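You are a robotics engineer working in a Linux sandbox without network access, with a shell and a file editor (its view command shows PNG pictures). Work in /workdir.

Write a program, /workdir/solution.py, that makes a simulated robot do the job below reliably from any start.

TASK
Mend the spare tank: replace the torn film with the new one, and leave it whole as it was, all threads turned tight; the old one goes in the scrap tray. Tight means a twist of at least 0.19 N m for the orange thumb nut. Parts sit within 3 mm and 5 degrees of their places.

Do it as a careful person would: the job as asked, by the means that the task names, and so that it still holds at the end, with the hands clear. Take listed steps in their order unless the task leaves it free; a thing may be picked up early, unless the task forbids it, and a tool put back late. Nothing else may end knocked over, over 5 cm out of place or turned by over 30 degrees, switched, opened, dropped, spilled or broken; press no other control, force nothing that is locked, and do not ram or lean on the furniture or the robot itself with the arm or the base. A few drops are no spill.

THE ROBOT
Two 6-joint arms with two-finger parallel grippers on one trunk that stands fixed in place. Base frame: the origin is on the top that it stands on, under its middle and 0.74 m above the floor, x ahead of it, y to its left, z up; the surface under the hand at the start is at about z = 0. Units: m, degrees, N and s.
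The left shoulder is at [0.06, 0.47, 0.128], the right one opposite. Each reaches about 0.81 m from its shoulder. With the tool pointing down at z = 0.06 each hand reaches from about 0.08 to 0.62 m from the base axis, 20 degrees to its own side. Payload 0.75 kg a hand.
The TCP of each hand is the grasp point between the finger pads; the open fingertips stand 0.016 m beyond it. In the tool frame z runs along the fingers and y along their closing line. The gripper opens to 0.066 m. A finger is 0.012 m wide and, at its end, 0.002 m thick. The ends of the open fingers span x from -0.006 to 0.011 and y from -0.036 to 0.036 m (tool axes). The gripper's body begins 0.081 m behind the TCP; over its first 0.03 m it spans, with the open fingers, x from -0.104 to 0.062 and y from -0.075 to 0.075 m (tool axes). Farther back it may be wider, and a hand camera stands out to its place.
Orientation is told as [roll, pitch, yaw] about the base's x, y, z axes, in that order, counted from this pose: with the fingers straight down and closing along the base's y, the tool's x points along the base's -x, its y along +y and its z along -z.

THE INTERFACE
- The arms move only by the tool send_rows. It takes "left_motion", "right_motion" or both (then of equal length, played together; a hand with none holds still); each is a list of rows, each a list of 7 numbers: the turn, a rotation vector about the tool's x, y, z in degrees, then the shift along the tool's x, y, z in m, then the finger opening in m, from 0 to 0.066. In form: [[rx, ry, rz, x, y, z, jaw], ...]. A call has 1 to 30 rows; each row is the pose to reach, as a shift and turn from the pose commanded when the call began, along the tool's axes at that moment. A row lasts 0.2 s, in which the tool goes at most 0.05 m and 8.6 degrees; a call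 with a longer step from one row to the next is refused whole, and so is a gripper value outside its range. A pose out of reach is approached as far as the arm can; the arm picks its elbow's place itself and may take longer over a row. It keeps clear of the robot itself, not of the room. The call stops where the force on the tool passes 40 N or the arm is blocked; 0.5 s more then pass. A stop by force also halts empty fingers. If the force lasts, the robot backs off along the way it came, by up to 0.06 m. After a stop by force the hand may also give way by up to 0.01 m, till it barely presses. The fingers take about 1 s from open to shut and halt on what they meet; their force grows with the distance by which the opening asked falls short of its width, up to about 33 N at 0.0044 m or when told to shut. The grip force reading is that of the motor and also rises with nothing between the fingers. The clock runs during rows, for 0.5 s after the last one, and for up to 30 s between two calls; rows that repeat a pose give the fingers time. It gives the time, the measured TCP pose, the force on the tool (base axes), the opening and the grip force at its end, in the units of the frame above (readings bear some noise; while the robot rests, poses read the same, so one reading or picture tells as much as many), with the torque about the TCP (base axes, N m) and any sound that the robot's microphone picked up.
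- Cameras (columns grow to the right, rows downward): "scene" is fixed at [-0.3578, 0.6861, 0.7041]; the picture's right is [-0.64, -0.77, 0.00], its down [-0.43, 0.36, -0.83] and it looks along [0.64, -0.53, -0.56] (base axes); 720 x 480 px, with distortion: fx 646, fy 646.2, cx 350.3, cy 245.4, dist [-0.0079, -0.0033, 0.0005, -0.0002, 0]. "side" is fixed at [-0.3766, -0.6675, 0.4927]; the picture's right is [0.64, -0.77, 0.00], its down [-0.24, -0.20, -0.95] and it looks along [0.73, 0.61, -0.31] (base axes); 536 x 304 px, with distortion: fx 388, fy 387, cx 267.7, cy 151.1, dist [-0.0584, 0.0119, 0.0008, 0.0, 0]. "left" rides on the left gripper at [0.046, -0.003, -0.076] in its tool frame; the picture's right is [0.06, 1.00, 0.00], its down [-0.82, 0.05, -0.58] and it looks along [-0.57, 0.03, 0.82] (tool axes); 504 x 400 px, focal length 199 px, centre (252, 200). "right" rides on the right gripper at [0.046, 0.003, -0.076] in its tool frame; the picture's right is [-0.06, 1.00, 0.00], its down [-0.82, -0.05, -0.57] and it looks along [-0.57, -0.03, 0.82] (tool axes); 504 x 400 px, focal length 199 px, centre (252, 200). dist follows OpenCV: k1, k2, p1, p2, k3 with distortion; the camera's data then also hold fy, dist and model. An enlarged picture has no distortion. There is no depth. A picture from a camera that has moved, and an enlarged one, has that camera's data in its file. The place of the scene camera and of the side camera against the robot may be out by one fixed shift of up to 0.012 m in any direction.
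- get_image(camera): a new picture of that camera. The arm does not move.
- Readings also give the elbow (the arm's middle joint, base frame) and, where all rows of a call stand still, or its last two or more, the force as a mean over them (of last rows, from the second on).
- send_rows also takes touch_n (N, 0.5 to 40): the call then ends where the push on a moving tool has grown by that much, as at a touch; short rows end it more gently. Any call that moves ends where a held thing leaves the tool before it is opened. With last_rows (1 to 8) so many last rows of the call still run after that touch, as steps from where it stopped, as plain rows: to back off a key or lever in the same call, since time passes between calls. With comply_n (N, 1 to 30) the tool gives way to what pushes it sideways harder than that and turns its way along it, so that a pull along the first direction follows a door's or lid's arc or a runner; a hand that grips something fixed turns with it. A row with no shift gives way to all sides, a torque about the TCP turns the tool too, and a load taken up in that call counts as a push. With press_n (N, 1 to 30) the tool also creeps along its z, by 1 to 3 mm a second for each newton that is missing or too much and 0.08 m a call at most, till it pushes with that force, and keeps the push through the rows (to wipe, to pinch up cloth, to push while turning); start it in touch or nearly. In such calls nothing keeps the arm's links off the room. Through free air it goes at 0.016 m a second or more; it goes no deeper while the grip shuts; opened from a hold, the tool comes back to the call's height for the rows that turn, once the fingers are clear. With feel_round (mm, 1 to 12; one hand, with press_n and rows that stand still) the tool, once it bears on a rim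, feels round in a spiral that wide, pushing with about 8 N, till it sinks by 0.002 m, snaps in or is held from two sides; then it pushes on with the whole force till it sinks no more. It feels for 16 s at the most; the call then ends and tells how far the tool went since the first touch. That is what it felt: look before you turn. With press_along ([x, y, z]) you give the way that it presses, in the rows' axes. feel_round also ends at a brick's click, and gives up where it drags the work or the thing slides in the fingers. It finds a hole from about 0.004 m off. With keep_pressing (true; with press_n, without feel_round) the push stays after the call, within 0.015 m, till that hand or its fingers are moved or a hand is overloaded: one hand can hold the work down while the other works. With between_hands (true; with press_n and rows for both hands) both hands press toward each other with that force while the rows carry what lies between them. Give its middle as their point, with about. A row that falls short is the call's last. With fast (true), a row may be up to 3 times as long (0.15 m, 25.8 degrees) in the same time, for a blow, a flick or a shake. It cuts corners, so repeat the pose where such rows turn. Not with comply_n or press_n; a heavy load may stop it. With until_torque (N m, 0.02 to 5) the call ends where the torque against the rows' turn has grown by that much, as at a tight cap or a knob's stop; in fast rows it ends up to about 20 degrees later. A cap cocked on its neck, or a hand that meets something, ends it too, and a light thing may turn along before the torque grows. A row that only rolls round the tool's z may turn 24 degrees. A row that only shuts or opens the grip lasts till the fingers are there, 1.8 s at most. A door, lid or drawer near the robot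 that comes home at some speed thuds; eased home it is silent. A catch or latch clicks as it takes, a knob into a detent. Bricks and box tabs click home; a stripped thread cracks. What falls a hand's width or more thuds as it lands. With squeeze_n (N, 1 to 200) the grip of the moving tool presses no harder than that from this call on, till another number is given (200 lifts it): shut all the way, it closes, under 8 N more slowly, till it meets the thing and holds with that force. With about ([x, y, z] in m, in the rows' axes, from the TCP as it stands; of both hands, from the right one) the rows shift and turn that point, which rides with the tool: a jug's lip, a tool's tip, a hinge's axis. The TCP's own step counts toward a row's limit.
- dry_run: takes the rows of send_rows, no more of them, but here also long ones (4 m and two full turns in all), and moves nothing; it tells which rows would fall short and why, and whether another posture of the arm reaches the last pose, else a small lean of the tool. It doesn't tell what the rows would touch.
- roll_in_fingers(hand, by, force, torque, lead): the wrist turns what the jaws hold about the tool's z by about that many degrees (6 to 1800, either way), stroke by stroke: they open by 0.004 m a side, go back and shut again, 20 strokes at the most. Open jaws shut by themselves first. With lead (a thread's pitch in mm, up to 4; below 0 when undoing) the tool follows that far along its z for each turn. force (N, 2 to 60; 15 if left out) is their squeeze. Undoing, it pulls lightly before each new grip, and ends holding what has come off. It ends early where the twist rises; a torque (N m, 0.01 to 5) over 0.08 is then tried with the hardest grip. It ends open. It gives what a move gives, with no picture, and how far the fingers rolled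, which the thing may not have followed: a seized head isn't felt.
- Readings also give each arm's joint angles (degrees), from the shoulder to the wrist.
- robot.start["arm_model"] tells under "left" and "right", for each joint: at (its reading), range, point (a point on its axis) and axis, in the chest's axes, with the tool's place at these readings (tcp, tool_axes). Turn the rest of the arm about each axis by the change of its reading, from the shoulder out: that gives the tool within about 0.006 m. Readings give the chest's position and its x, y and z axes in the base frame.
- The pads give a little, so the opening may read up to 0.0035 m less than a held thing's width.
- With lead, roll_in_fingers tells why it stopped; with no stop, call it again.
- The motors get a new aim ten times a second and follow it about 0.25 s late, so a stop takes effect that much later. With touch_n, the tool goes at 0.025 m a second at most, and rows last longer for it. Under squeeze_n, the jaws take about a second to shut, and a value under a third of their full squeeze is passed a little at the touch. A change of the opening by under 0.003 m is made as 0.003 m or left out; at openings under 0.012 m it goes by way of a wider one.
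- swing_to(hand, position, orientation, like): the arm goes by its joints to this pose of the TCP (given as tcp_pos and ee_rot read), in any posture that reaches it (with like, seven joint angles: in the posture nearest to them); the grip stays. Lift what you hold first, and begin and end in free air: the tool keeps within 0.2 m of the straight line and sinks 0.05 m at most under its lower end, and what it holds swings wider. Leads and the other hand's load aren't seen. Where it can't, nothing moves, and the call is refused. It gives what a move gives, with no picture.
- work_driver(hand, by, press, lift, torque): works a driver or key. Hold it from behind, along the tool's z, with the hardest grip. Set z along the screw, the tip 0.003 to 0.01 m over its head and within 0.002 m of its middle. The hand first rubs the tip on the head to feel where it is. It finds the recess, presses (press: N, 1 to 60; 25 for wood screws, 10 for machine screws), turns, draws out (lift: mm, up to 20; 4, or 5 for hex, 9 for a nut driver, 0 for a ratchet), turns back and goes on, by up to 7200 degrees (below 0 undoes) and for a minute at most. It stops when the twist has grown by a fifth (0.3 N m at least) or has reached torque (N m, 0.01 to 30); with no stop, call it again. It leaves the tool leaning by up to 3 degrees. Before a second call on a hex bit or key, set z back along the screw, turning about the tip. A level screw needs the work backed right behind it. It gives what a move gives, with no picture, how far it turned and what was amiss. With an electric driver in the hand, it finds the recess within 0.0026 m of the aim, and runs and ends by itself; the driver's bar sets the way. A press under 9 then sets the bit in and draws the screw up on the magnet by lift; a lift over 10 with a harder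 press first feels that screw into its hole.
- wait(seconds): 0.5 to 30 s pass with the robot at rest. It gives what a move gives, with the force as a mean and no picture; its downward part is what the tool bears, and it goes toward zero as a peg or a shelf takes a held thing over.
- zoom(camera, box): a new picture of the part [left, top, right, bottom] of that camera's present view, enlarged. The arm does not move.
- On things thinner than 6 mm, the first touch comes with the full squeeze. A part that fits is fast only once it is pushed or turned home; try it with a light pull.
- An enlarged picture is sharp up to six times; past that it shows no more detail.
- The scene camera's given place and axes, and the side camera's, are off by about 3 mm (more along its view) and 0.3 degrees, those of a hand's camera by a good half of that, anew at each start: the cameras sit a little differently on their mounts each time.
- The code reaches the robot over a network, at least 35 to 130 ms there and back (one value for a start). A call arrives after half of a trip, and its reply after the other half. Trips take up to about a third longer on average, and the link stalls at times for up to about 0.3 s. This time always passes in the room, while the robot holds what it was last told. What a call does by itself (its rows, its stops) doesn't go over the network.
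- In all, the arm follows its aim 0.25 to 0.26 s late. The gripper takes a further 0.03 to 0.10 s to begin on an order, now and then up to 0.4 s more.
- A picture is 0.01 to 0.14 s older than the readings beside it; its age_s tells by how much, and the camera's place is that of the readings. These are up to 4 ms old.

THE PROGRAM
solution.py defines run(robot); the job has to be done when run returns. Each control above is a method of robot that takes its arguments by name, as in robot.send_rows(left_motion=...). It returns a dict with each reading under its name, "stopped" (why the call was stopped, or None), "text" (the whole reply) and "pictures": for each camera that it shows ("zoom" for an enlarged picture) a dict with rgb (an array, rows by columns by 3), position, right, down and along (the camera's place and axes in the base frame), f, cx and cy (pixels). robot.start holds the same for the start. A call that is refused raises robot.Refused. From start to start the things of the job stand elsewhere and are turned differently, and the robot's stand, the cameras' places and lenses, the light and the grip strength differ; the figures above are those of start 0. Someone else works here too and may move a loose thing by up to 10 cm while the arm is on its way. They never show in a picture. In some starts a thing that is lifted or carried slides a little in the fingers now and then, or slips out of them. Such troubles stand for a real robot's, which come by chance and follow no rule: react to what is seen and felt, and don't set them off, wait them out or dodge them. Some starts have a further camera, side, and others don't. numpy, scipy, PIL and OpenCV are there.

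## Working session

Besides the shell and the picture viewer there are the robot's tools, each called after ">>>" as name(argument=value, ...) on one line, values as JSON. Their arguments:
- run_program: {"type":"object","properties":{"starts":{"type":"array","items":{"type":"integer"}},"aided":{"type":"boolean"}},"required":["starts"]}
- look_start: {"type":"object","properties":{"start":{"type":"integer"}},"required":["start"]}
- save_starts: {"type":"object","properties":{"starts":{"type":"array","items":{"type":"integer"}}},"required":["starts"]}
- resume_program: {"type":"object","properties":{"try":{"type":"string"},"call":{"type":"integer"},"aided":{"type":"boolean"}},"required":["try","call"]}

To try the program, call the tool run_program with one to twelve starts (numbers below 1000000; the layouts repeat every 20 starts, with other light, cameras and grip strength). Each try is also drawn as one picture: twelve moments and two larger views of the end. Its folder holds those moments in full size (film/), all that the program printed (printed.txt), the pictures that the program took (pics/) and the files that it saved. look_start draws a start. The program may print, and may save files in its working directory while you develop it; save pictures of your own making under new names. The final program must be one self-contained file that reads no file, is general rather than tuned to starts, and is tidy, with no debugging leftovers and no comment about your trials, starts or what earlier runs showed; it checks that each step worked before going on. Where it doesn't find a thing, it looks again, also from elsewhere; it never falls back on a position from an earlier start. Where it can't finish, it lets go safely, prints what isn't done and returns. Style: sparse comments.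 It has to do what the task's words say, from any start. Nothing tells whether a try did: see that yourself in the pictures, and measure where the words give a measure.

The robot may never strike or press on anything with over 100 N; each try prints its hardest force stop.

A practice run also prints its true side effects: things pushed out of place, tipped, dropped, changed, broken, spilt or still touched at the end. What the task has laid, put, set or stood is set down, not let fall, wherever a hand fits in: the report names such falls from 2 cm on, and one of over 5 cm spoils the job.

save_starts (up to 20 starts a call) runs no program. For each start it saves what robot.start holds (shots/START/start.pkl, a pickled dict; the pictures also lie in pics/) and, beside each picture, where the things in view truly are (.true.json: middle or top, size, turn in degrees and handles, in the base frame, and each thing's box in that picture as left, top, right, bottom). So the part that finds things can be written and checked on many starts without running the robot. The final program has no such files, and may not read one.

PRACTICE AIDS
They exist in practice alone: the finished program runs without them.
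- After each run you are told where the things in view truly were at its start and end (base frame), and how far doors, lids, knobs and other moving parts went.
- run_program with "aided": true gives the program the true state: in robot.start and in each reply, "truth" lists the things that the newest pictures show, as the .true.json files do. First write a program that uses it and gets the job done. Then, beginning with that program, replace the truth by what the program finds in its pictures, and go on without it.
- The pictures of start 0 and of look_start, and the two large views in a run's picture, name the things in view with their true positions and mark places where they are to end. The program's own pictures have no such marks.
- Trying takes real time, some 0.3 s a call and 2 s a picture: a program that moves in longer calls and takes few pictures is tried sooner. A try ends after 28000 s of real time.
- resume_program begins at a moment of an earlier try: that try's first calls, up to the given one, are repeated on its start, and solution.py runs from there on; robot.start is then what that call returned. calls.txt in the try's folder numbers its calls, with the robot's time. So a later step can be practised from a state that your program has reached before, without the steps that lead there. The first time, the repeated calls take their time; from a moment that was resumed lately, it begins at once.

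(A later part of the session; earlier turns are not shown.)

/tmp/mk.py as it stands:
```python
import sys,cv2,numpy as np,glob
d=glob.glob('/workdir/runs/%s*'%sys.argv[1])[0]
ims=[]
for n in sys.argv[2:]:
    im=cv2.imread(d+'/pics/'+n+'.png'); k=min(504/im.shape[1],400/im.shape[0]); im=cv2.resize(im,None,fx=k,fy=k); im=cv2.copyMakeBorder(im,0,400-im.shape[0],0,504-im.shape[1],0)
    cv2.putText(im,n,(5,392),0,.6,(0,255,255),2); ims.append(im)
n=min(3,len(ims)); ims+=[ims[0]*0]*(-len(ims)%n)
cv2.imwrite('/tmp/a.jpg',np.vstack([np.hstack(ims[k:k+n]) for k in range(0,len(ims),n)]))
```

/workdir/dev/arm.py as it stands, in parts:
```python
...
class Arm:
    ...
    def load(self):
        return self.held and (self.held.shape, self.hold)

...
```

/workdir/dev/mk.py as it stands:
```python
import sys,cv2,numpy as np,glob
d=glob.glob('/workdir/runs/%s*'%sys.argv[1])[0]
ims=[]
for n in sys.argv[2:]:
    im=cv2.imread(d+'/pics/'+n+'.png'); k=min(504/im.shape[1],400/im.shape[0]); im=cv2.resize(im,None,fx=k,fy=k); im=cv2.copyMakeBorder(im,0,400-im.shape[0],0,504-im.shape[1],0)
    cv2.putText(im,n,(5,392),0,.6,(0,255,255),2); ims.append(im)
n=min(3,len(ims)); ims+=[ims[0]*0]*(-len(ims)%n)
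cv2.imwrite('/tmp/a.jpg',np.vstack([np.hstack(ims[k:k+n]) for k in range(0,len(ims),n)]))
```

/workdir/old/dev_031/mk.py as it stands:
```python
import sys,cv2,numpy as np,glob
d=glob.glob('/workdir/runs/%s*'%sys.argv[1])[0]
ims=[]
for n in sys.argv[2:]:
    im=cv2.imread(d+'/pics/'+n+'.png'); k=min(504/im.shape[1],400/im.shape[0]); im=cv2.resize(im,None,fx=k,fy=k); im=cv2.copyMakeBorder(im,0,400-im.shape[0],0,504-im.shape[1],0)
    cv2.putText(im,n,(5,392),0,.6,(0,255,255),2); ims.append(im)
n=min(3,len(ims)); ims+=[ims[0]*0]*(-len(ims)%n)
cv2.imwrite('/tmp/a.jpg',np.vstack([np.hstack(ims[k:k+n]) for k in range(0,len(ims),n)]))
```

>>> run_program(starts=[424,425,426,427,428,429,430,431,432,433,434,435])

```text
start 424: the program ran to its end; ended at 1397 s after 755 calls; force stops 0; side effects: none; picture: runs/037_start424/film.png
truly, at the start (base frame, m): new film middle [0.258, -0.429, 0.017], turned 95.0 degrees; red gasket middle [0.14, 0.01, 0.021], turned -90.0 degrees; black tank rim middle [0.14, 0.01, 0.025], turned -90.0 degrees; orange thumb nut middle [0.091, 0.086, 0.042], turned -90.0 degrees; orange thumb nut middle [0.092, -0.065, 0.042], turned -90.0 degrees; orange thumb nut middle [0.188, 0.086, 0.042], turned -90.0 degrees; orange thumb nut middle [0.189, -0.065, 0.042], turned -90.0 degrees; torn film middle [0.14, 0.01, 0.018], turned -90.0 degrees; scrap top [0.265, 0.38, 0.004], turned -90.0 degrees; leaflet middle [0.379, -0.009, 0.133], turned -94.0 degrees; steel bottom plate middle [0.14, 0.01, 0.024], turned -90.0 degrees; scrap tray middle [0.265, 0.38, 0.015], turned -90.0 degrees; wooden rest middle [0.25, -0.33, 0.004], turned -90.0 degrees
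truly, at the end (base frame, m): new film middle [0.14, 0.01, 0.018], turned 90.0 degrees; red gasket middle [0.139, 0.011, 0.021], turned -90.0 degrees; black tank rim middle [0.14, 0.01, 0.025], turned -90.0 degrees; orange thumb nut middle [0.092, 0.085, 0.042], turned 93.0 degrees; orange thumb nut middle [0.091, -0.066, 0.042], turned -27.0 degrees; orange thumb nut middle [0.189, 0.085, 0.042], turned -74.0 degrees; orange thumb nut middle [0.188, -0.066, 0.042], turned -139.0 degrees; torn film middle [0.266, 0.379, 0.014], turned -90.0 degrees; scrap top [0.265, 0.38, 0.004], turned -90.0 degrees; wooden rest middle [0.25, -0.33, 0.004], turned -90.0 degrees; scrap tray middle [0.265, 0.38, 0.015], turned -90.0 degrees; leaflet middle [0.379, -0.009, 0.133], turned -94.0 degrees; steel bottom plate middle [0.14, 0.01, 0.024], turned -90.0 degrees
The tank is mended and the torn film lies in the scrap tray.

start 425: the program ran to its end; ended at 1442 s after 782 calls; force stops 0; side effects: none; picture: runs/037_start425/film.png
truly, at the start (base frame, m): new film middle [0.051, -0.244, 0.01], turned 167.0 degrees; red gasket middle [0.14, -0.04, 0.021], turned -90.0 degrees; black tank rim middle [0.14, -0.04, 0.025], turned -90.0 degrees; orange thumb nut middle [0.091, 0.036, 0.042], turned -90.0 degrees; orange thumb nut middle [0.091, -0.115, 0.042], turned -90.0 degrees; orange thumb nut middle [0.188, 0.036, 0.042], turned -90.0 degrees; orange thumb nut middle [0.188, -0.115, 0.042], turned -90.0 degrees; torn film middle [0.14, -0.04, 0.018], turned -90.0 degrees; scrap top [0.265, 0.33, 0.004], turned -90.0 degrees; leaflet middle [0.401, -0.053, 0.133], turned -93.0 degrees; wooden rest middle [0.25, -0.38, 0.004], turned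 -90.0 degrees; steel bottom plate middle [0.14, -0.04, 0.024], turned -90.0 degrees; scrap tray middle [0.265, 0.33, 0.015], turned -90.0 degrees
truly, at the end (base frame, m): new film middle [0.139, -0.041, 0.018], turned 90.0 degrees; red gasket middle [0.139, -0.04, 0.021], turned -90.0 degrees; black tank rim middle [0.14, -0.04, 0.025], turned -90.0 degrees; orange thumb nut middle [0.091, 0.035, 0.042], turned 93.0 degrees; orange thumb nut middle [0.091, -0.116, 0.042], turned -115.0 degrees; orange thumb nut middle [0.188, 0.035, 0.042], turned -101.0 degrees; orange thumb nut middle [0.188, -0.116, 0.042], turned -149.0 degrees; torn film middle [0.268, 0.33, 0.014], turned -89.0 degrees; scrap top [0.265, 0.33, 0.004], turned -90.0 degrees; scrap tray middle [0.265, 0.33, 0.015], turned -90.0 degrees; wooden rest middle [0.25, -0.38, 0.004], turned -90.0 degrees; steel bottom plate middle [0.14, -0.04, 0.024], turned -90.0 degrees; leaflet middle [0.401, -0.053, 0.133], turned -93.0 degrees
The tank is mended and the torn film lies in the scrap tray.

start 426: the program ran to its end; ended at 1468 s after 823 calls; force stops 0; side effects: none; picture: runs/037_start426/film.png
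truly, at the start (base frame, m): new film middle [0.049, -0.204, 0.01], turned 10.0 degrees; red gasket middle [0.14, 0.06, 0.021], turned -90.0 degrees; black tank rim middle [0.14, 0.06, 0.025], turned -90.0 degrees; orange thumb nut middle [0.091, 0.136, 0.042], turned -90.0 degrees; orange thumb nut middle [0.092, -0.015, 0.042], turned -90.0 degrees; orange thumb nut middle [0.188, 0.136, 0.042], turned -90.0 degrees; orange thumb nut middle [0.189, -0.015, 0.042], turned -90.0 degrees; torn film middle [0.14, 0.06, 0.018], turned -90.0 degrees; scrap top [0.265, 0.43, 0.004], turned -90.0 degrees; leaflet middle [0.393, 0.063, 0.133], turned -93.0 degrees; steel bottom plate middle [0.14, 0.06, 0.024], turned -90.0 degrees; scrap tray middle [0.265, 0.43, 0.015], turned -90.0 degrees; wooden rest middle [0.25, -0.28, 0.004], turned -90.0 degrees
truly, at the end (base frame, m): new film middle [0.141, 0.06, 0.018], turned -90.0 degrees; red gasket middle [0.139, 0.061, 0.021], turned -90.0 degrees; black tank rim middle [0.141, 0.06, 0.025], turned -90.0 degrees; orange thumb nut middle [0.092, 0.136, 0.042], turned -145.0 degrees; orange thumb nut middle [0.091, -0.015, 0.042], turned 26.0 degrees; orange thumb nut middle [0.189, 0.135, 0.042], turned -120.0 degrees; orange thumb nut middle [0.188, -0.016, 0.042], turned -171.0 degrees; torn film middle [0.265, 0.428, 0.014], turned -91.0 degrees; scrap top [0.265, 0.43, 0.004], turned -90.0 degrees; wooden rest middle [0.25, -0.28, 0.004], turned -90.0 degrees; scrap tray middle [0.265, 0.43, 0.015], turned -90.0 degrees; leaflet middle [0.393, 0.063, 0.133], turned -93.0 degrees; steel bottom plate middle [0.14, 0.06, 0.024], turned -90.0 degrees
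The tank is mended and the torn film lies in the scrap tray.

start 427: the program ran to its end; ended at 1389 s after 788 calls; force stops 0; side effects: none; picture: runs/037_start427/film.png
truly, at the start (base frame, m): new film middle [0.287, -0.284, 0.018], turned -75.0 degrees; red gasket middle [0.24, 0.11, 0.021], turned -90.0 degrees; black tank rim middle [0.24, 0.11, 0.025], turned -90.0 degrees; orange thumb nut middle [0.191, 0.186, 0.042], turned -90.0 degrees; orange thumb nut middle [0.191, 0.035, 0.042], turned -90.0 degrees; orange thumb nut middle [0.288, 0.186, 0.042], turned -90.0 degrees; orange thumb nut middle [0.288, 0.035, 0.042], turned -90.0 degrees; torn film middle [0.24, 0.11, 0.018], turned -90.0 degrees; scrap top [0.365, 0.48, 0.004], turned -90.0 degrees; steel bottom plate middle [0.24, 0.11, 0.024], turned -90.0 degrees; leaflet middle [0.463, 0.113, 0.133], turned -91.0 degrees; scrap tray middle [0.365, 0.48, 0.015], turned -90.0 degrees; wooden rest middle [0.324, -0.297, 0.004], turned -109.0 degrees
truly, at the end (base frame, m): new film middle [0.239, 0.11, 0.018], turned -90.0 degrees; red gasket middle [0.239, 0.111, 0.021], turned -90.0 degrees; black tank rim middle [0.239, 0.111, 0.025], turned -90.0 degrees; orange thumb nut middle [0.191, 0.186, 0.042], turned -84.0 degrees; orange thumb nut middle [0.191, 0.035, 0.042], turned -138.0 degrees; orange thumb nut middle [0.288, 0.186, 0.042], turned -124.0 degrees; orange thumb nut middle [0.288, 0.035, 0.042], turned -107.0 degrees; torn film middle [0.366, 0.476, 0.014], turned -91.0 degrees; scrap top [0.365, 0.48, 0.004], turned -90.0 degrees; wooden rest middle [0.324, -0.297, 0.004], turned -109.0 degrees; scrap tray middle [0.365, 0.48, 0.015],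 turned -90.0 degrees; steel bottom plate middle [0.24, 0.111, 0.024], turned -90.0 degrees; leaflet middle [0.463, 0.113, 0.133], turned -91.0 degrees
The tank is mended and the torn film lies in the scrap tray.

start 428: the program ran to its end; ended at 1515 s after 814 calls; force stops 0; side effects: none; picture: runs/037_start428/film.png
truly, at the start (base frame, m): new film middle [0.264, -0.312, 0.015], turned -25.0 degrees; red gasket middle [0.14, 0.11, 0.021], turned -90.0 degrees; black tank rim middle [0.14, 0.11, 0.025], turned -90.0 degrees; orange thumb nut middle [0.091, 0.186, 0.042], turned -90.0 degrees; orange thumb nut middle [0.091, 0.035, 0.042], turned -90.0 degrees; orange thumb nut middle [0.188, 0.186, 0.042], turned -90.0 degrees; orange thumb nut middle [0.188, 0.035, 0.042], turned -90.0 degrees; torn film middle [0.14, 0.11, 0.018], turned -90.0 degrees; scrap top [0.265, 0.48, 0.004], turned -90.0 degrees; leaflet middle [0.383, 0.105, 0.133], turned -90.0 degrees; steel bottom plate middle [0.14, 0.11, 0.024], turned -90.0 degrees; scrap tray middle [0.265, 0.48, 0.015], turned -90.0 degrees; wooden rest middle [0.183, -0.256, 0.004], turned -93.0 degrees
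truly, at the end (base frame, m): new film middle [0.14, 0.111, 0.018], turned -90.0 degrees; red gasket middle [0.14, 0.11, 0.021], turned -90.0 degrees; black tank rim middle [0.14, 0.111, 0.025], turned -90.0 degrees; orange thumb nut middle [0.091, 0.186, 0.042], turned -144.0 degrees; orange thumb nut middle [0.091, 0.035, 0.042], turned -30.0 degrees; orange thumb nut middle [0.188, 0.186, 0.042], turned -128.0 degrees; orange thumb nut middle [0.188, 0.035, 0.042], turned 147.0 degrees; torn film middle [0.266, 0.478, 0.014], turned -90.0 degrees; scrap top [0.265, 0.48, 0.004], turned -90.0 degrees; wooden rest middle [0.183, -0.256, 0.004], turned -93.0 degrees; scrap tray middle [0.265, 0.48, 0.015], turned -90.0 degrees; steel bottom plate middle [0.14, 0.111, 0.024], turned -90.0 degrees; leaflet middle [0.383, 0.105, 0.133], turned -90.0 degrees
The tank is mended and the torn film lies in the scrap tray.

start 429: the program ran to its end; ended at 1449 s after 752 calls; force stops 0; side effects: none; picture: runs/037_start429/film.png
truly, at the start (base frame, m): new film middle [0.103, -0.219, 0.01], turned -11.0 degrees; red gasket middle [0.14, 0.06, 0.021], turned -90.0 degrees; black tank rim middle [0.14, 0.06, 0.025], turned -90.0 degrees; orange thumb nut middle [0.091, 0.136, 0.042], turned -90.0 degrees; orange thumb nut middle [0.091, -0.015, 0.042], turned -90.0 degrees; orange thumb nut middle [0.188, 0.136, 0.042], turned -90.0 degrees; orange thumb nut middle [0.188, -0.015, 0.042], turned -90.0 degrees; torn film middle [0.14, 0.06, 0.018], turned -90.0 degrees; scrap top [0.265, 0.43, 0.004], turned -90.0 degrees; leaflet middle [0.355, 0.041, 0.133], turned -88.0 degrees; steel bottom plate middle [0.14, 0.06, 0.024], turned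 -90.0 degrees; scrap tray middle [0.265, 0.43, 0.015], turned -90.0 degrees; wooden rest middle [0.25, -0.28, 0.004], turned -90.0 degrees
truly, at the end (base frame, m): new film middle [0.139, 0.06, 0.018], turned -90.0 degrees; red gasket middle [0.14, 0.06, 0.021], turned -91.0 degrees; black tank rim middle [0.14, 0.061, 0.025], turned -91.0 degrees; orange thumb nut middle [0.092, 0.136, 0.042], turned -141.0 degrees; orange thumb nut middle [0.091, -0.015, 0.042], turned -149.0 degrees; orange thumb nut middle [0.189, 0.135, 0.042], turned -131.0 degrees; orange thumb nut middle [0.188, -0.016, 0.042], turned -7.0 degrees; torn film middle [0.264, 0.428, 0.014], turned -90.0 degrees; scrap top [0.265, 0.43, 0.004], turned -90.0 degrees; wooden rest middle [0.25, -0.28, 0.004], turned -90.0 degrees; scrap tray middle [0.265, 0.43, 0.015], turned -90.0 degrees; steel bottom plate middle [0.14, 0.06, 0.024], turned -90.0 degrees; leaflet middle [0.355, 0.041, 0.133], turned -88.0 degrees
The tank is mended and the torn film lies in the scrap tray.

start 430: the program ran to its end; ended at 1346 s after 743 calls; force stops 0; side effects: none; picture: runs/037_start430/film.png
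truly, at the start (base frame, m): new film middle [0.366, -0.274, 0.018], turned 106.0 degrees; red gasket middle [0.24, 0.06, 0.021], turned -90.0 degrees; black tank rim middle [0.24, 0.06, 0.025], turned -90.0 degrees; orange thumb nut middle [0.191, 0.136, 0.042], turned -90.0 degrees; orange thumb nut middle [0.191, -0.015, 0.042], turned -90.0 degrees; orange thumb nut middle [0.288, 0.136, 0.042], turned -90.0 degrees; orange thumb nut middle [0.288, -0.015, 0.042], turned -90.0 degrees; torn film middle [0.24, 0.06, 0.018], turned -90.0 degrees; scrap top [0.365, 0.43, 0.004], turned -90.0 degrees; leaflet middle [0.444, 0.068, 0.133], turned -91.0 degrees; scrap tray middle [0.365, 0.43, 0.015], turned -90.0 degrees; steel bottom plate middle [0.24, 0.06, 0.024], turned -90.0 degrees; wooden rest middle [0.322, -0.278, 0.004], turned -83.0 degrees
truly, at the end (base frame, m): new film middle [0.24, 0.06, 0.018], turned 90.0 degrees; red gasket middle [0.239, 0.06, 0.021], turned -90.0 degrees; black tank rim middle [0.24, 0.06, 0.025], turned -90.0 degrees; orange thumb nut middle [0.191, 0.135, 0.042], turned -111.0 degrees; orange thumb nut middle [0.191, -0.016, 0.042], turned -115.0 degrees; orange thumb nut middle [0.288, 0.135, 0.042], turned -46.0 degrees; orange thumb nut middle [0.288, -0.016, 0.042], turned 171.0 degrees; torn film middle [0.367, 0.428, 0.014], turned -90.0 degrees; scrap top [0.365, 0.43, 0.004], turned -90.0 degrees; wooden rest middle [0.322, -0.278, 0.004], turned -83.0 degrees; scrap tray middle [0.365, 0.43, 0.015], turned -90.0 degrees; steel bottom plate middle [0.24, 0.059, 0.024], turned -90.0 degrees; leaflet middle [0.444, 0.068, 0.133], turned -91.0 degrees
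The tank is mended and the torn film lies in the scrap tray.

start 431: the program ran to its end; ended at 1439 s after 738 calls; force stops 0; side effects: none; picture: runs/037_start431/film.png
truly, at the start (base frame, m): new film middle [0.144, -0.212, 0.01], turned 172.0 degrees; red gasket middle [0.24, 0.06, 0.021], turned -90.0 degrees; black tank rim middle [0.24, 0.06, 0.025], turned -90.0 degrees; orange thumb nut middle [0.191, 0.136, 0.042], turned -90.0 degrees; orange thumb nut middle [0.191, -0.015, 0.042], turned -90.0 degrees; orange thumb nut middle [0.288, 0.136, 0.042], turned -90.0 degrees; orange thumb nut middle [0.288, -0.015, 0.042], turned -90.0 degrees; torn film middle [0.24, 0.06, 0.018], turned -90.0 degrees; scrap top [0.365, 0.43, 0.004], turned -90.0 degrees; leaflet middle [0.503, 0.06, 0.133], turned -90.0 degrees; steel bottom plate middle [0.24, 0.06, 0.024], turned -90.0 degrees; wooden rest middle [0.35, -0.28, 0.004], turned -90.0 degrees; scrap tray middle [0.365, 0.43, 0.015], turned -90.0 degrees
truly, at the end (base frame, m): new film middle [0.24, 0.061, 0.018], turned 90.0 degrees; red gasket middle [0.24, 0.06, 0.021], turned -90.0 degrees; black tank rim middle [0.241, 0.061, 0.025], turned -90.0 degrees; orange thumb nut middle [0.192, 0.136, 0.042], turned -145.0 degrees; orange thumb nut middle [0.191, -0.015, 0.042], turned -107.0 degrees; orange thumb nut middle [0.289, 0.135, 0.042], turned -150.0 degrees; orange thumb nut middle [0.288, -0.016, 0.042], turned -69.0 degrees; torn film middle [0.367, 0.431, 0.014], turned -89.0 degrees; scrap top [0.365, 0.43, 0.004], turned -90.0 degrees; wooden rest middle [0.35, -0.28, 0.004], turned -90.0 degrees; scrap tray middle [0.365, 0.43, 0.015], turned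 -90.0 degrees; steel bottom plate middle [0.24, 0.06, 0.024], turned -90.0 degrees; leaflet middle [0.503, 0.06, 0.133], turned -90.0 degrees
The tank is mended and the torn film lies in the scrap tray.

start 432: the program ran to its end; ended at 1447 s after 715 calls; force stops 0; side effects: none; picture: runs/037_start432/film.png
truly, at the start (base frame, m): new film middle [0.227, -0.219, 0.01], turned 7.0 degrees; red gasket middle [0.29, 0.01, 0.021], turned -90.0 degrees; black tank rim middle [0.29, 0.01, 0.025], turned -90.0 degrees; orange thumb nut middle [0.241, 0.086, 0.042], turned -90.0 degrees; orange thumb nut middle [0.241, -0.065, 0.042], turned -90.0 degrees; orange thumb nut middle [0.338, 0.086, 0.042], turned -90.0 degrees; orange thumb nut middle [0.338, -0.065, 0.042], turned -90.0 degrees; torn film middle [0.29, 0.01, 0.018], turned -90.0 degrees; scrap top [0.415, 0.38, 0.004], turned -90.0 degrees; steel bottom plate middle [0.29, 0.01, 0.024], turned -90.0 degrees; leaflet middle [0.54, -0.019, 0.133], turned -87.0 degrees; wooden rest middle [0.4, -0.33, 0.004], turned -90.0 degrees; scrap tray middle [0.415, 0.38, 0.015], turned -90.0 degrees
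truly, at the end (base frame, m): new film middle [0.289, 0.009, 0.018], turned -90.0 degrees; red gasket middle [0.29, 0.01, 0.021], turned -90.0 degrees; black tank rim middle [0.29, 0.009, 0.025], turned -90.0 degrees; orange thumb nut middle [0.242, 0.085, 0.042], turned -103.0 degrees; orange thumb nut middle [0.241, -0.066, 0.042], turned -88.0 degrees; orange thumb nut middle [0.339, 0.085, 0.042], turned -73.0 degrees; orange thumb nut middle [0.338, -0.066, 0.042], turned -159.0 degrees; torn film middle [0.417, 0.381, 0.014], turned -90.0 degrees; scrap top [0.415, 0.38, 0.004], turned -90.0 degrees; wooden rest middle [0.4, -0.33, 0.004], turned -90.0 degrees; scrap tray middle [0.415, 0.38, 0.015], turned -90.0 degrees; steel bottom plate middle [0.29, 0.01, 0.024], turned -90.0 degrees
Trying again: the nut slipped out of the fingers.
The tank is mended and the torn film lies in the scrap tray.

start 433: the program ran to its end; ended at 1372 s after 749 calls; force stops 0; side effects: none; picture: runs/037_start433/film.png
truly, at the start (base frame, m): new film middle [0.418, -0.237, 0.018], turned 143.0 degrees; red gasket middle [0.29, 0.11, 0.021], turned -90.0 degrees; black tank rim middle [0.29, 0.11, 0.025], turned -90.0 degrees; orange thumb nut middle [0.241, 0.186, 0.042], turned -90.0 degrees; orange thumb nut middle [0.241, 0.035, 0.042], turned -90.0 degrees; orange thumb nut middle [0.338, 0.186, 0.042], turned -90.0 degrees; orange thumb nut middle [0.338, 0.035, 0.042], turned -90.0 degrees; torn film middle [0.29, 0.11, 0.018], turned -90.0 degrees; scrap top [0.415, 0.48, 0.004], turned -90.0 degrees; steel bottom plate middle [0.29, 0.11, 0.024], turned -90.0 degrees; leaflet middle [0.55, 0.111, 0.133], turned -92.0 degrees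; wooden rest middle [0.4, -0.23, 0.004], turned -90.0 degrees; scrap tray middle [0.415, 0.48, 0.015], turned -90.0 degrees
truly, at the end (base frame, m): new film middle [0.289, 0.111, 0.018], turned 90.0 degrees; red gasket middle [0.289, 0.112, 0.021], turned -90.0 degrees; black tank rim middle [0.289, 0.111, 0.025], turned -90.0 degrees; orange thumb nut middle [0.241, 0.186, 0.042], turned -100.0 degrees; orange thumb nut middle [0.241, 0.035, 0.042], turned -52.0 degrees; orange thumb nut middle [0.338, 0.186, 0.042], turned -109.0 degrees; orange thumb nut middle [0.338, 0.035, 0.042], turned -169.0 degrees; torn film middle [0.416, 0.479, 0.014], turned -90.0 degrees; scrap top [0.415, 0.48, 0.004], turned -90.0 degrees; wooden rest middle [0.4, -0.23, 0.004], turned -90.0 degrees; scrap tray middle [0.415, 0.48, 0.015], turned -90.0 degrees; steel bottom plate middle [0.29, 0.111, 0.024], turned -90.0 degrees; leaflet middle [0.55, 0.111, 0.133], turned -92.0 degrees
The tank is mended and the torn film lies in the scrap tray.

start 434: the program ran to its end; ended at 1515 s after 820 calls; force stops 0; side effects: none; picture: runs/037_start434/film.png
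truly, at the start (base frame, m): new film middle [0.152, -0.276, 0.01], turned -38.0 degrees; red gasket middle [0.19, 0.06, 0.021], turned -90.0 degrees; black tank rim middle [0.19, 0.06, 0.025], turned -90.0 degrees; orange thumb nut middle [0.141, 0.136, 0.042], turned -90.0 degrees; orange thumb nut middle [0.141, -0.015, 0.042], turned -90.0 degrees; orange thumb nut middle [0.238, 0.136, 0.042], turned -90.0 degrees; orange thumb nut middle [0.238, -0.015, 0.042], turned -90.0 degrees; torn film middle [0.19, 0.06, 0.018], turned -90.0 degrees; scrap top [0.315, 0.43, 0.004], turned -90.0 degrees; leaflet middle [0.451, 0.064, 0.133], turned -88.0 degrees; steel bottom plate middle [0.19, 0.06, 0.024], turned -90.0 degrees; wooden rest middle [0.3, -0.28, 0.004], turned -90.0 degrees; scrap tray middle [0.315, 0.43, 0.015], turned -90.0 degrees
truly, at the end (base frame, m): new film middle [0.19, 0.059, 0.018], turned -90.0 degrees; red gasket middle [0.19, 0.059, 0.021], turned -90.0 degrees; black tank rim middle [0.189, 0.059, 0.025], turned -90.0 degrees; orange thumb nut middle [0.141, 0.135, 0.042], turned -155.0 degrees; orange thumb nut middle [0.141, -0.016, 0.042], turned -87.0 degrees; orange thumb nut middle [0.238, 0.135, 0.042], turned -133.0 degrees; orange thumb nut middle [0.238, -0.016, 0.042], turned -107.0 degrees; torn film middle [0.318, 0.433, 0.014], turned 92.0 degrees; scrap top [0.315, 0.43, 0.004], turned -90.0 degrees; wooden rest middle [0.3, -0.28, 0.004], turned -90.0 degrees; scrap tray middle [0.315, 0.43, 0.015], turned -90.0 degrees; steel bottom plate middle [0.19, 0.06, 0.024], turned -90.0 degrees; leaflet middle [0.451, 0.064, 0.133], turned -88.0 degrees
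Trying again: something is in the way of the torn film.
Trying again: the torn film is not where it was.
The tank is mended and the torn film lies in the scrap tray.

start 435: the program ran to its end; ended at 1353 s after 732 calls; force stops 0; side effects: none; picture: runs/037_start435/film.png
truly, at the start (base frame, m): new film middle [0.229, -0.33, 0.016], turned -29.0 degrees; red gasket middle [0.19, 0.06, 0.021], turned -90.0 degrees; black tank rim middle [0.19, 0.06, 0.025], turned -90.0 degrees; orange thumb nut middle [0.141, 0.136, 0.042], turned -90.0 degrees; orange thumb nut middle [0.141, -0.015, 0.042], turned -90.0 degrees; orange thumb nut middle [0.238, 0.136, 0.042], turned -90.0 degrees; orange thumb nut middle [0.238, -0.015, 0.042], turned -90.0 degrees; torn film middle [0.19, 0.06, 0.018], turned -90.0 degrees; scrap top [0.315, 0.43, 0.004], turned -90.0 degrees; leaflet middle [0.397, 0.044, 0.133], turned -97.0 degrees; scrap tray middle [0.315, 0.43, 0.015], turned -90.0 degrees; wooden rest middle [0.315, -0.287, 0.004], turned -108.0 degrees; steel bottom plate middle [0.19, 0.06, 0.024], turned -90.0 degrees
truly, at the end (base frame, m): new film middle [0.19, 0.06, 0.018], turned -90.0 degrees; red gasket middle [0.189, 0.06, 0.021], turned -90.0 degrees; black tank rim middle [0.19, 0.059, 0.025], turned -90.0 degrees; orange thumb nut middle [0.141, 0.135, 0.042], turned -153.0 degrees; orange thumb nut middle [0.141, -0.016, 0.042], turned -89.0 degrees; orange thumb nut middle [0.238, 0.135, 0.042], turned -100.0 degrees; orange thumb nut middle [0.238, -0.016, 0.042], turned 23.0 degrees; torn film middle [0.315, 0.43, 0.014], turned -90.0 degrees; scrap top [0.315, 0.43, 0.004], turned -90.0 degrees; wooden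 rest middle [0.315, -0.287, 0.004], turned -108.0 degrees; scrap tray middle [0.315, 0.43, 0.015], turned -90.0 degrees; steel bottom plate middle [0.19, 0.06, 0.024], turned -90.0 degrees; leaflet middle [0.397, 0.044, 0.133], turned -97.0 degrees
The tank is mended and the torn film lies in the scrap tray.
```

View /workdir/runs/037_start434/film.png

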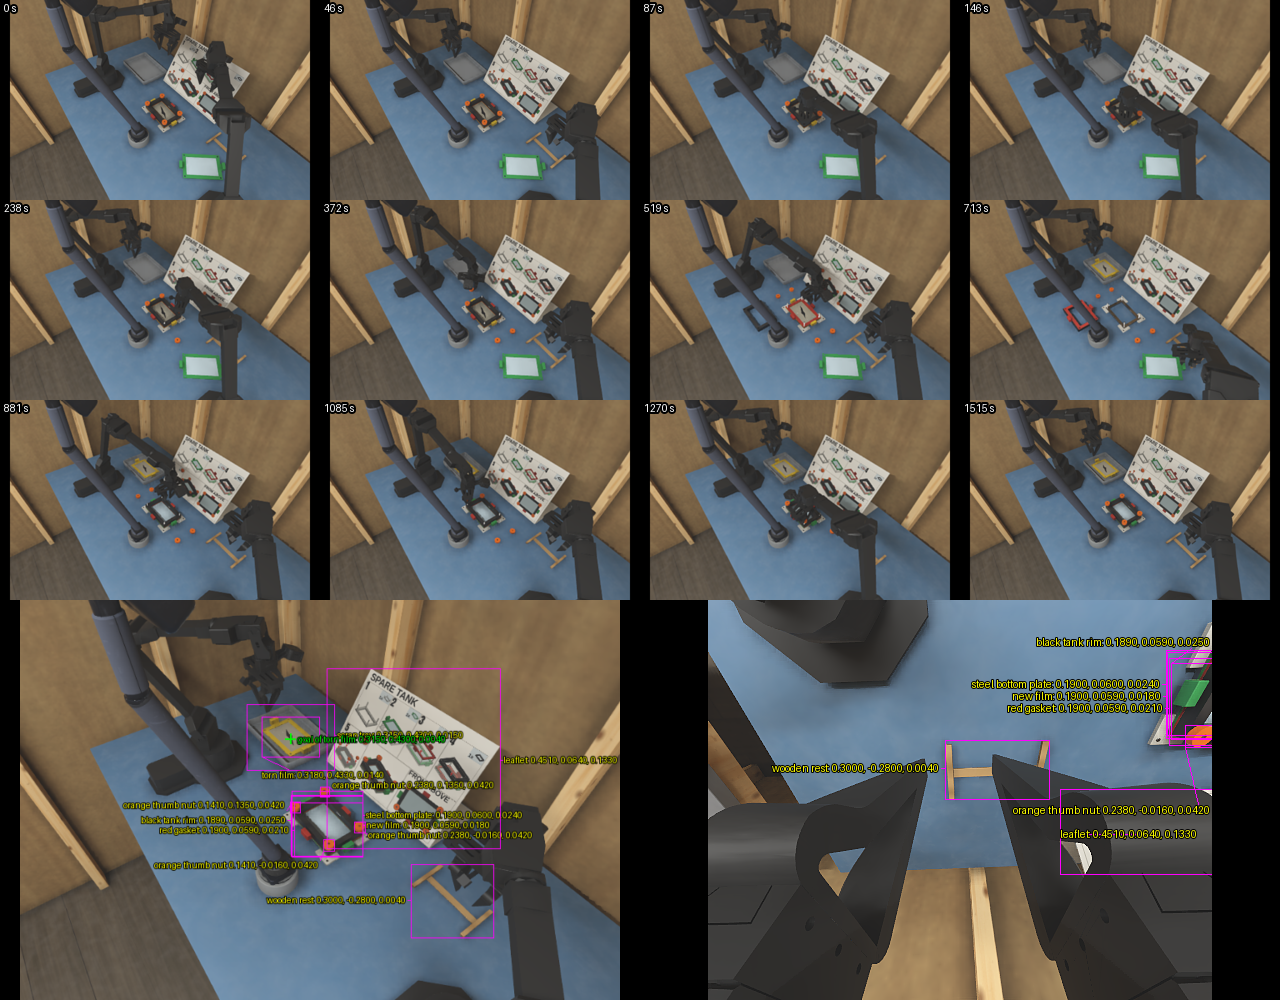

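```bash
cd /workdir; python3 - <<'E'
import json,glob,numpy as np
for f in sorted(glob.glob('runs/037_start434/pics/*.json')):
    n=int(f.split('/')[-1][:3]) if f.split('/')[-1][:3].isdigit() else -1
    j=json.load(open(f))
    if (n<70 or 270<n<480) and ('left' in f or 'scene' in f): print(f.split('/')[-1][:-5],np.round(np.array(j['position'])*1000).astype(int).tolist(),end='; ')
E
```

```text
000_left [251, 192, 364]; 000_scene [-236, -465, 842]; 008_scene [-236, -465, 842]; 011_left [147, 125, 271]; 012_left [147, 124, 271]; 015_left [156, 124, 200]; 016_left [156, 124, 199]; 017_scene [-236, -465, 842]; 019_left [156, 124, 199]; 022_scene [-236, -465, 842]; 026_left [269, 420, 343]; 027_scene [-236, -465, 842]; 029_left [269, 420, 343]; 032_scene [-236, -465, 842]; 275_left [145, 151, 127]; 279_left [144, 150, 149]; 282_left [216, 519, 185]; 284_left [263, 532, 165]; 295_left [-99, 193, 166]; 302_left [-104, 194, 143]; 307_left [258, 429, 342]; 310_left [-209, 293, 292]; 312_left [-191, 194, 165]; 314_left [-197, 199, 120]; 319_left [265, 432, 340]; 322_left [-209, 292, 290]; 324_left [-204, 98, 164]; 327_left [-217, 106, 120]; 330_left [-216, 107, 120]; 335_left [-216, 106, 114]; 340_left [225, 333, 184]; 342_left [276, 339, 162]; 350_left [277, 336, 138]; 411_left [69, 209, 166]; 416_left [67, 214, 145]; 421_left [66, 214, 142]; 425_left [67, 214, 136]; 430_left [230, 136, 191]; 433_left [258, 75, 155]; 434_left [258, 75, 155]; 439_left [257, 101, 152]; 444_left [255, 101, 150]; 447_left [255, 100, 137]; 449_left [254, 100, 110]; 453_left [256, 98, 142]; 456_left [42, 247, 168]; 459_left [46, 243, 122]; 464_left [44, 243, 121]; 469_left [45, 244, 115]; 473_left [209, 165, 197]; 476_left [241, 100, 158]; 477_left [241, 100, 159]; 
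```

```bash
cd /workdir; python3 dev/mk.py 037_start434 026_left 282_left 284_left 295_left 302_left 307_left 312_left 314_left 324_left 340_left 342_left 350_left; python3 dev/t37.py 037_start434 026_left 307_left 2>&1 | tail; cat dev/t37.py
```

```text
026_left 2.6s [(0.86, [0.33, 0.46], -3), (0.8, [0.33, 0.46], -3), (0.14, [0.46, 0.46], -7), (0.13, [0.32, 0.42], -3), (0.06, [0.37, 0.56], 87)]
307_left 2.6s [(0.78, [0.32, 0.46], -4), (0.77, [0.32, 0.46], -3), (0.17, [0.32, 0.43], -3), (0.16, [0.45, 0.45], -8), (0.14, [0.33, 0.58], -3)]
import sys,json,glob,cv2,numpy as np,pickle,time,types
exec(open('/workdir/dev/t35.py').read().split("def job(a)")[0])
d=glob.glob('/workdir/runs/'+sys.argv[1])[0]; s=int(d.split('start')[1]); b=bench(s)
for n in sys.argv[2:]:
    j=json.load(open(f'{d}/pics/{n}.json')); j['rgb']=cv2.imread(f'{d}/pics/{n}.png')[...,::-1]; v=View(j)
    t=time.time(); found=b.candidates(v,b.tray,(0.2,0),(0.45,0.68))
    print(n,'%.1fs'%(time.time()-t),[(round(float(l),2),T[:2,3].round(2).tolist(),round(yaw_of(T))) for l,T in found])
```

View /tmp/a.jpg

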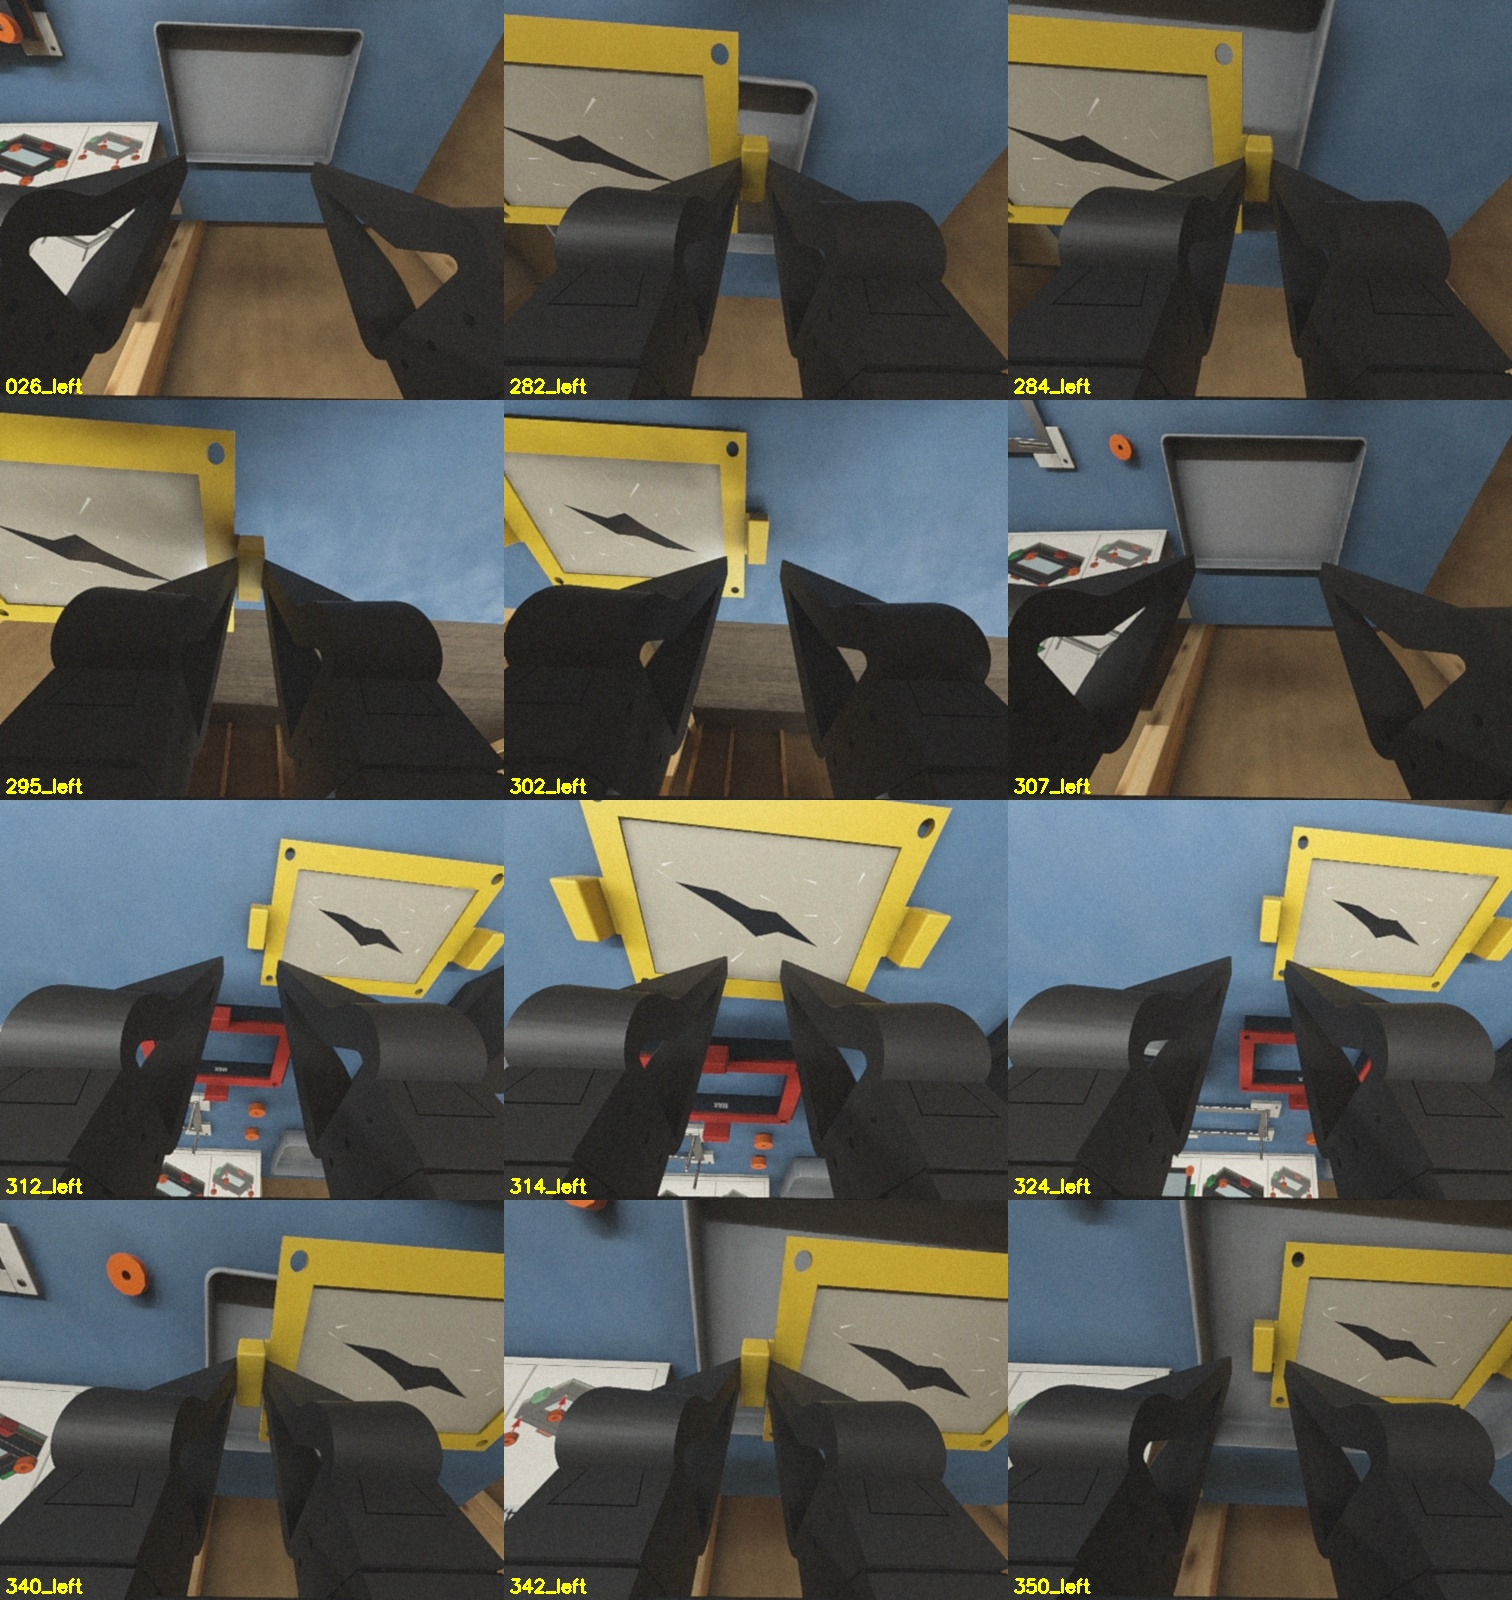

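```bash
cd /workdir; python3 - <<'E'
import glob,re
calls=[l.split() for l in open('runs/037_start434/calls.txt')]
pics=sorted(f.split('/')[-1][:-4] for f in glob.glob('runs/037_start434/pics/*.png') if not f.split('/')[-1].startswith('000'))
ims=[c for c in calls if c[-1] in('get_image','zoom')]
print(len(pics),len(ims))
m={c[0]:p for c,p in zip(ims,pics)}
k=[int(c) for c,p in m.items() if p=='282_left'][0]
for c in calls[k-3:k+22]: print(*c,m.get(c[0],''))
E
cat > solution.py <<'E'
def run(robot):
    s = robot.start
    print(s['text'][:900])
    r = robot.get_image(camera='left')
    for t in r.get('truth') or []:
        print(t['name'], t.get('centre'), t.get('yaw'), t.get('tilt'))
E
```

```text
205 205
240 570.7 s send_rows 
241 574.3 s send_rows 
242 574.4 s get_image 282_left
243 576.1 s send_rows 
244 576.2 s get_image 284_left
245 578.1 s send_rows 
246 579.3 s send_rows 
247 580.5 s send_rows 
248 581.7 s send_rows 
249 583.0 s send_rows 
250 584.2 s send_rows 
251 586.3 s send_rows 
252 593.0 s send_rows 
253 597.7 s send_rows 
254 597.7 s get_image 295_left
255 599.6 s send_rows 
256 600.8 s send_rows 
257 602.5 s send_rows 
258 603.8 s send_rows 
259 605.0 s send_rows 
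260 606.8 s send_rows 
261 606.9 s get_image 302_left
262 609.1 s send_rows 
263 614.0 s send_rows 
264 618.4 s send_rows 
```

>>> resume_program(try="037_start434", call=250, aided=true)

```text
start 434: the program ran to its end; ended at 584 s after 1 calls; force stops 0; side effects: vr torn is still touched; picture: runs/038_start434/film.png
truly, at the start (base frame, m): new film middle [0.152, -0.276, 0.01], turned -38.0 degrees; red gasket middle [0.19, 0.06, 0.021], turned -90.0 degrees; black tank rim middle [0.19, 0.06, 0.025], turned -90.0 degrees; orange thumb nut middle [0.141, 0.136, 0.042], turned -90.0 degrees; orange thumb nut middle [0.141, -0.015, 0.042], turned -90.0 degrees; orange thumb nut middle [0.238, 0.136, 0.042], turned -90.0 degrees; orange thumb nut middle [0.238, -0.015, 0.042], turned -90.0 degrees; torn film middle [0.19, 0.06, 0.018], turned -90.0 degrees; scrap top [0.315, 0.43, 0.004], turned -90.0 degrees; leaflet middle [0.451, 0.064, 0.133], turned -88.0 degrees; steel bottom plate middle [0.19, 0.06, 0.024], turned -90.0 degrees; wooden rest middle [0.3, -0.28, 0.004], turned -90.0 degrees; scrap tray middle [0.315, 0.43, 0.015], turned -90.0 degrees
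truly, at the end (base frame, m): new film middle [0.152, -0.276, 0.01], turned -38.0 degrees; red gasket middle [-0.002, 0.174, 0.029], turned -89.0 degrees; black tank rim middle [-0.007, 0.177, 0.01], turned -89.0 degrees; orange thumb nut middle [0.144, 0.238, 0.008], turned -141.0 degrees; orange thumb nut middle [0.144, -0.117, 0.008], turned -69.0 degrees; orange thumb nut middle [0.239, 0.239, 0.008], turned -112.0 degrees; orange thumb nut middle [0.238, -0.119, 0.008], turned -84.0 degrees; torn film middle [0.317, 0.435, 0.015], turned -88.0 degrees; scrap top [0.315, 0.43, 0.004], turned -90.0 degrees; scrap tray middle [0.315, 0.43, 0.015], turned -90.0 degrees; wooden rest middle [0.3, -0.28, 0.004], turned -90.0 degrees
time_s: 584.2
left_tcp_pos: [0.3144, 0.5294, 0.0318]
left_ee_rot: [2.8, -1.7, -6.2]
left_ft_force: [1.0, -0.4, 2.0]
left_wrist_torque: [0.06, -0.12, 0.04]
left_opening: 0.0121
left_grip_force: 33.3
left_joint angles: [-11.5, -5.5, 0.0, 137.7, -3.0, 45.5, -15.6]
left_elbow: [0.0899, 0.4758, 0.432]
right_tcp_pos: [0.1958, -0.337, 0.2356]
right_ee_rot: [0.6, -3.1, 1.7]
right_ft_force: [-0.5, -0.7, 0.6]
right_wrist_torque: [0.01, 0.0, -0.01]
right_opening: 0.0402
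right_grip_force: 0.1
right_joint angles: [46.3, -33.9, 0.0, 119.2, -1.7, 92.2, 44.4]
right_elbow: [-0.0219, -0.555, 0.4099]
left joints allow a turn about the tool's z of: [160.0, -190.0]
chest position: [0.0001, -0.0001, 0.1278]
chest axes: [[1.0, 0.0, 0.0], [0.0, 1.0, 0.0001], [0.0, -0.0001, 1.0]]
stopped in row 3 (left hand): the force on the tool changed by as much as was asked; the commanded pose now lies on the row's line, as
new film [0.152, -0.276, 0.01] -38.0 0
red gasket [-0.002, 0.174, 0.029] -89.0 0
black tank rim [-0.007, 0.177, 0.01] -89.0 0
orange thumb nut [0.144, 0.238, 0.008] -141.0 0
orange thumb nut [0.144, -0.117, 0.008] -69.0 0
orange thumb nut [0.239, 0.239, 0.008] -112.0 0
orange thumb nut [0.238, -0.119, 0.008] -84.0 0
torn film [0.317, 0.435, 0.015] -88.0 1
scrap None -90.0 None
scrap tray [0.315, 0.43, 0.015] -90.0 0
wooden rest [0.3, -0.28, 0.004] -90.0 0
```

```bash
cd /workdir; cp old/final_d.py solution.py; ls runs | tail -3
```

```text
037_start434
037_start435
038_start434
```

```bash
cd /workdir; cmp solution.py old/final_d.py && echo "solution.py = final_d"; wc -l solution.py
```

```text
solution.py = final_d
1832 solution.py
```

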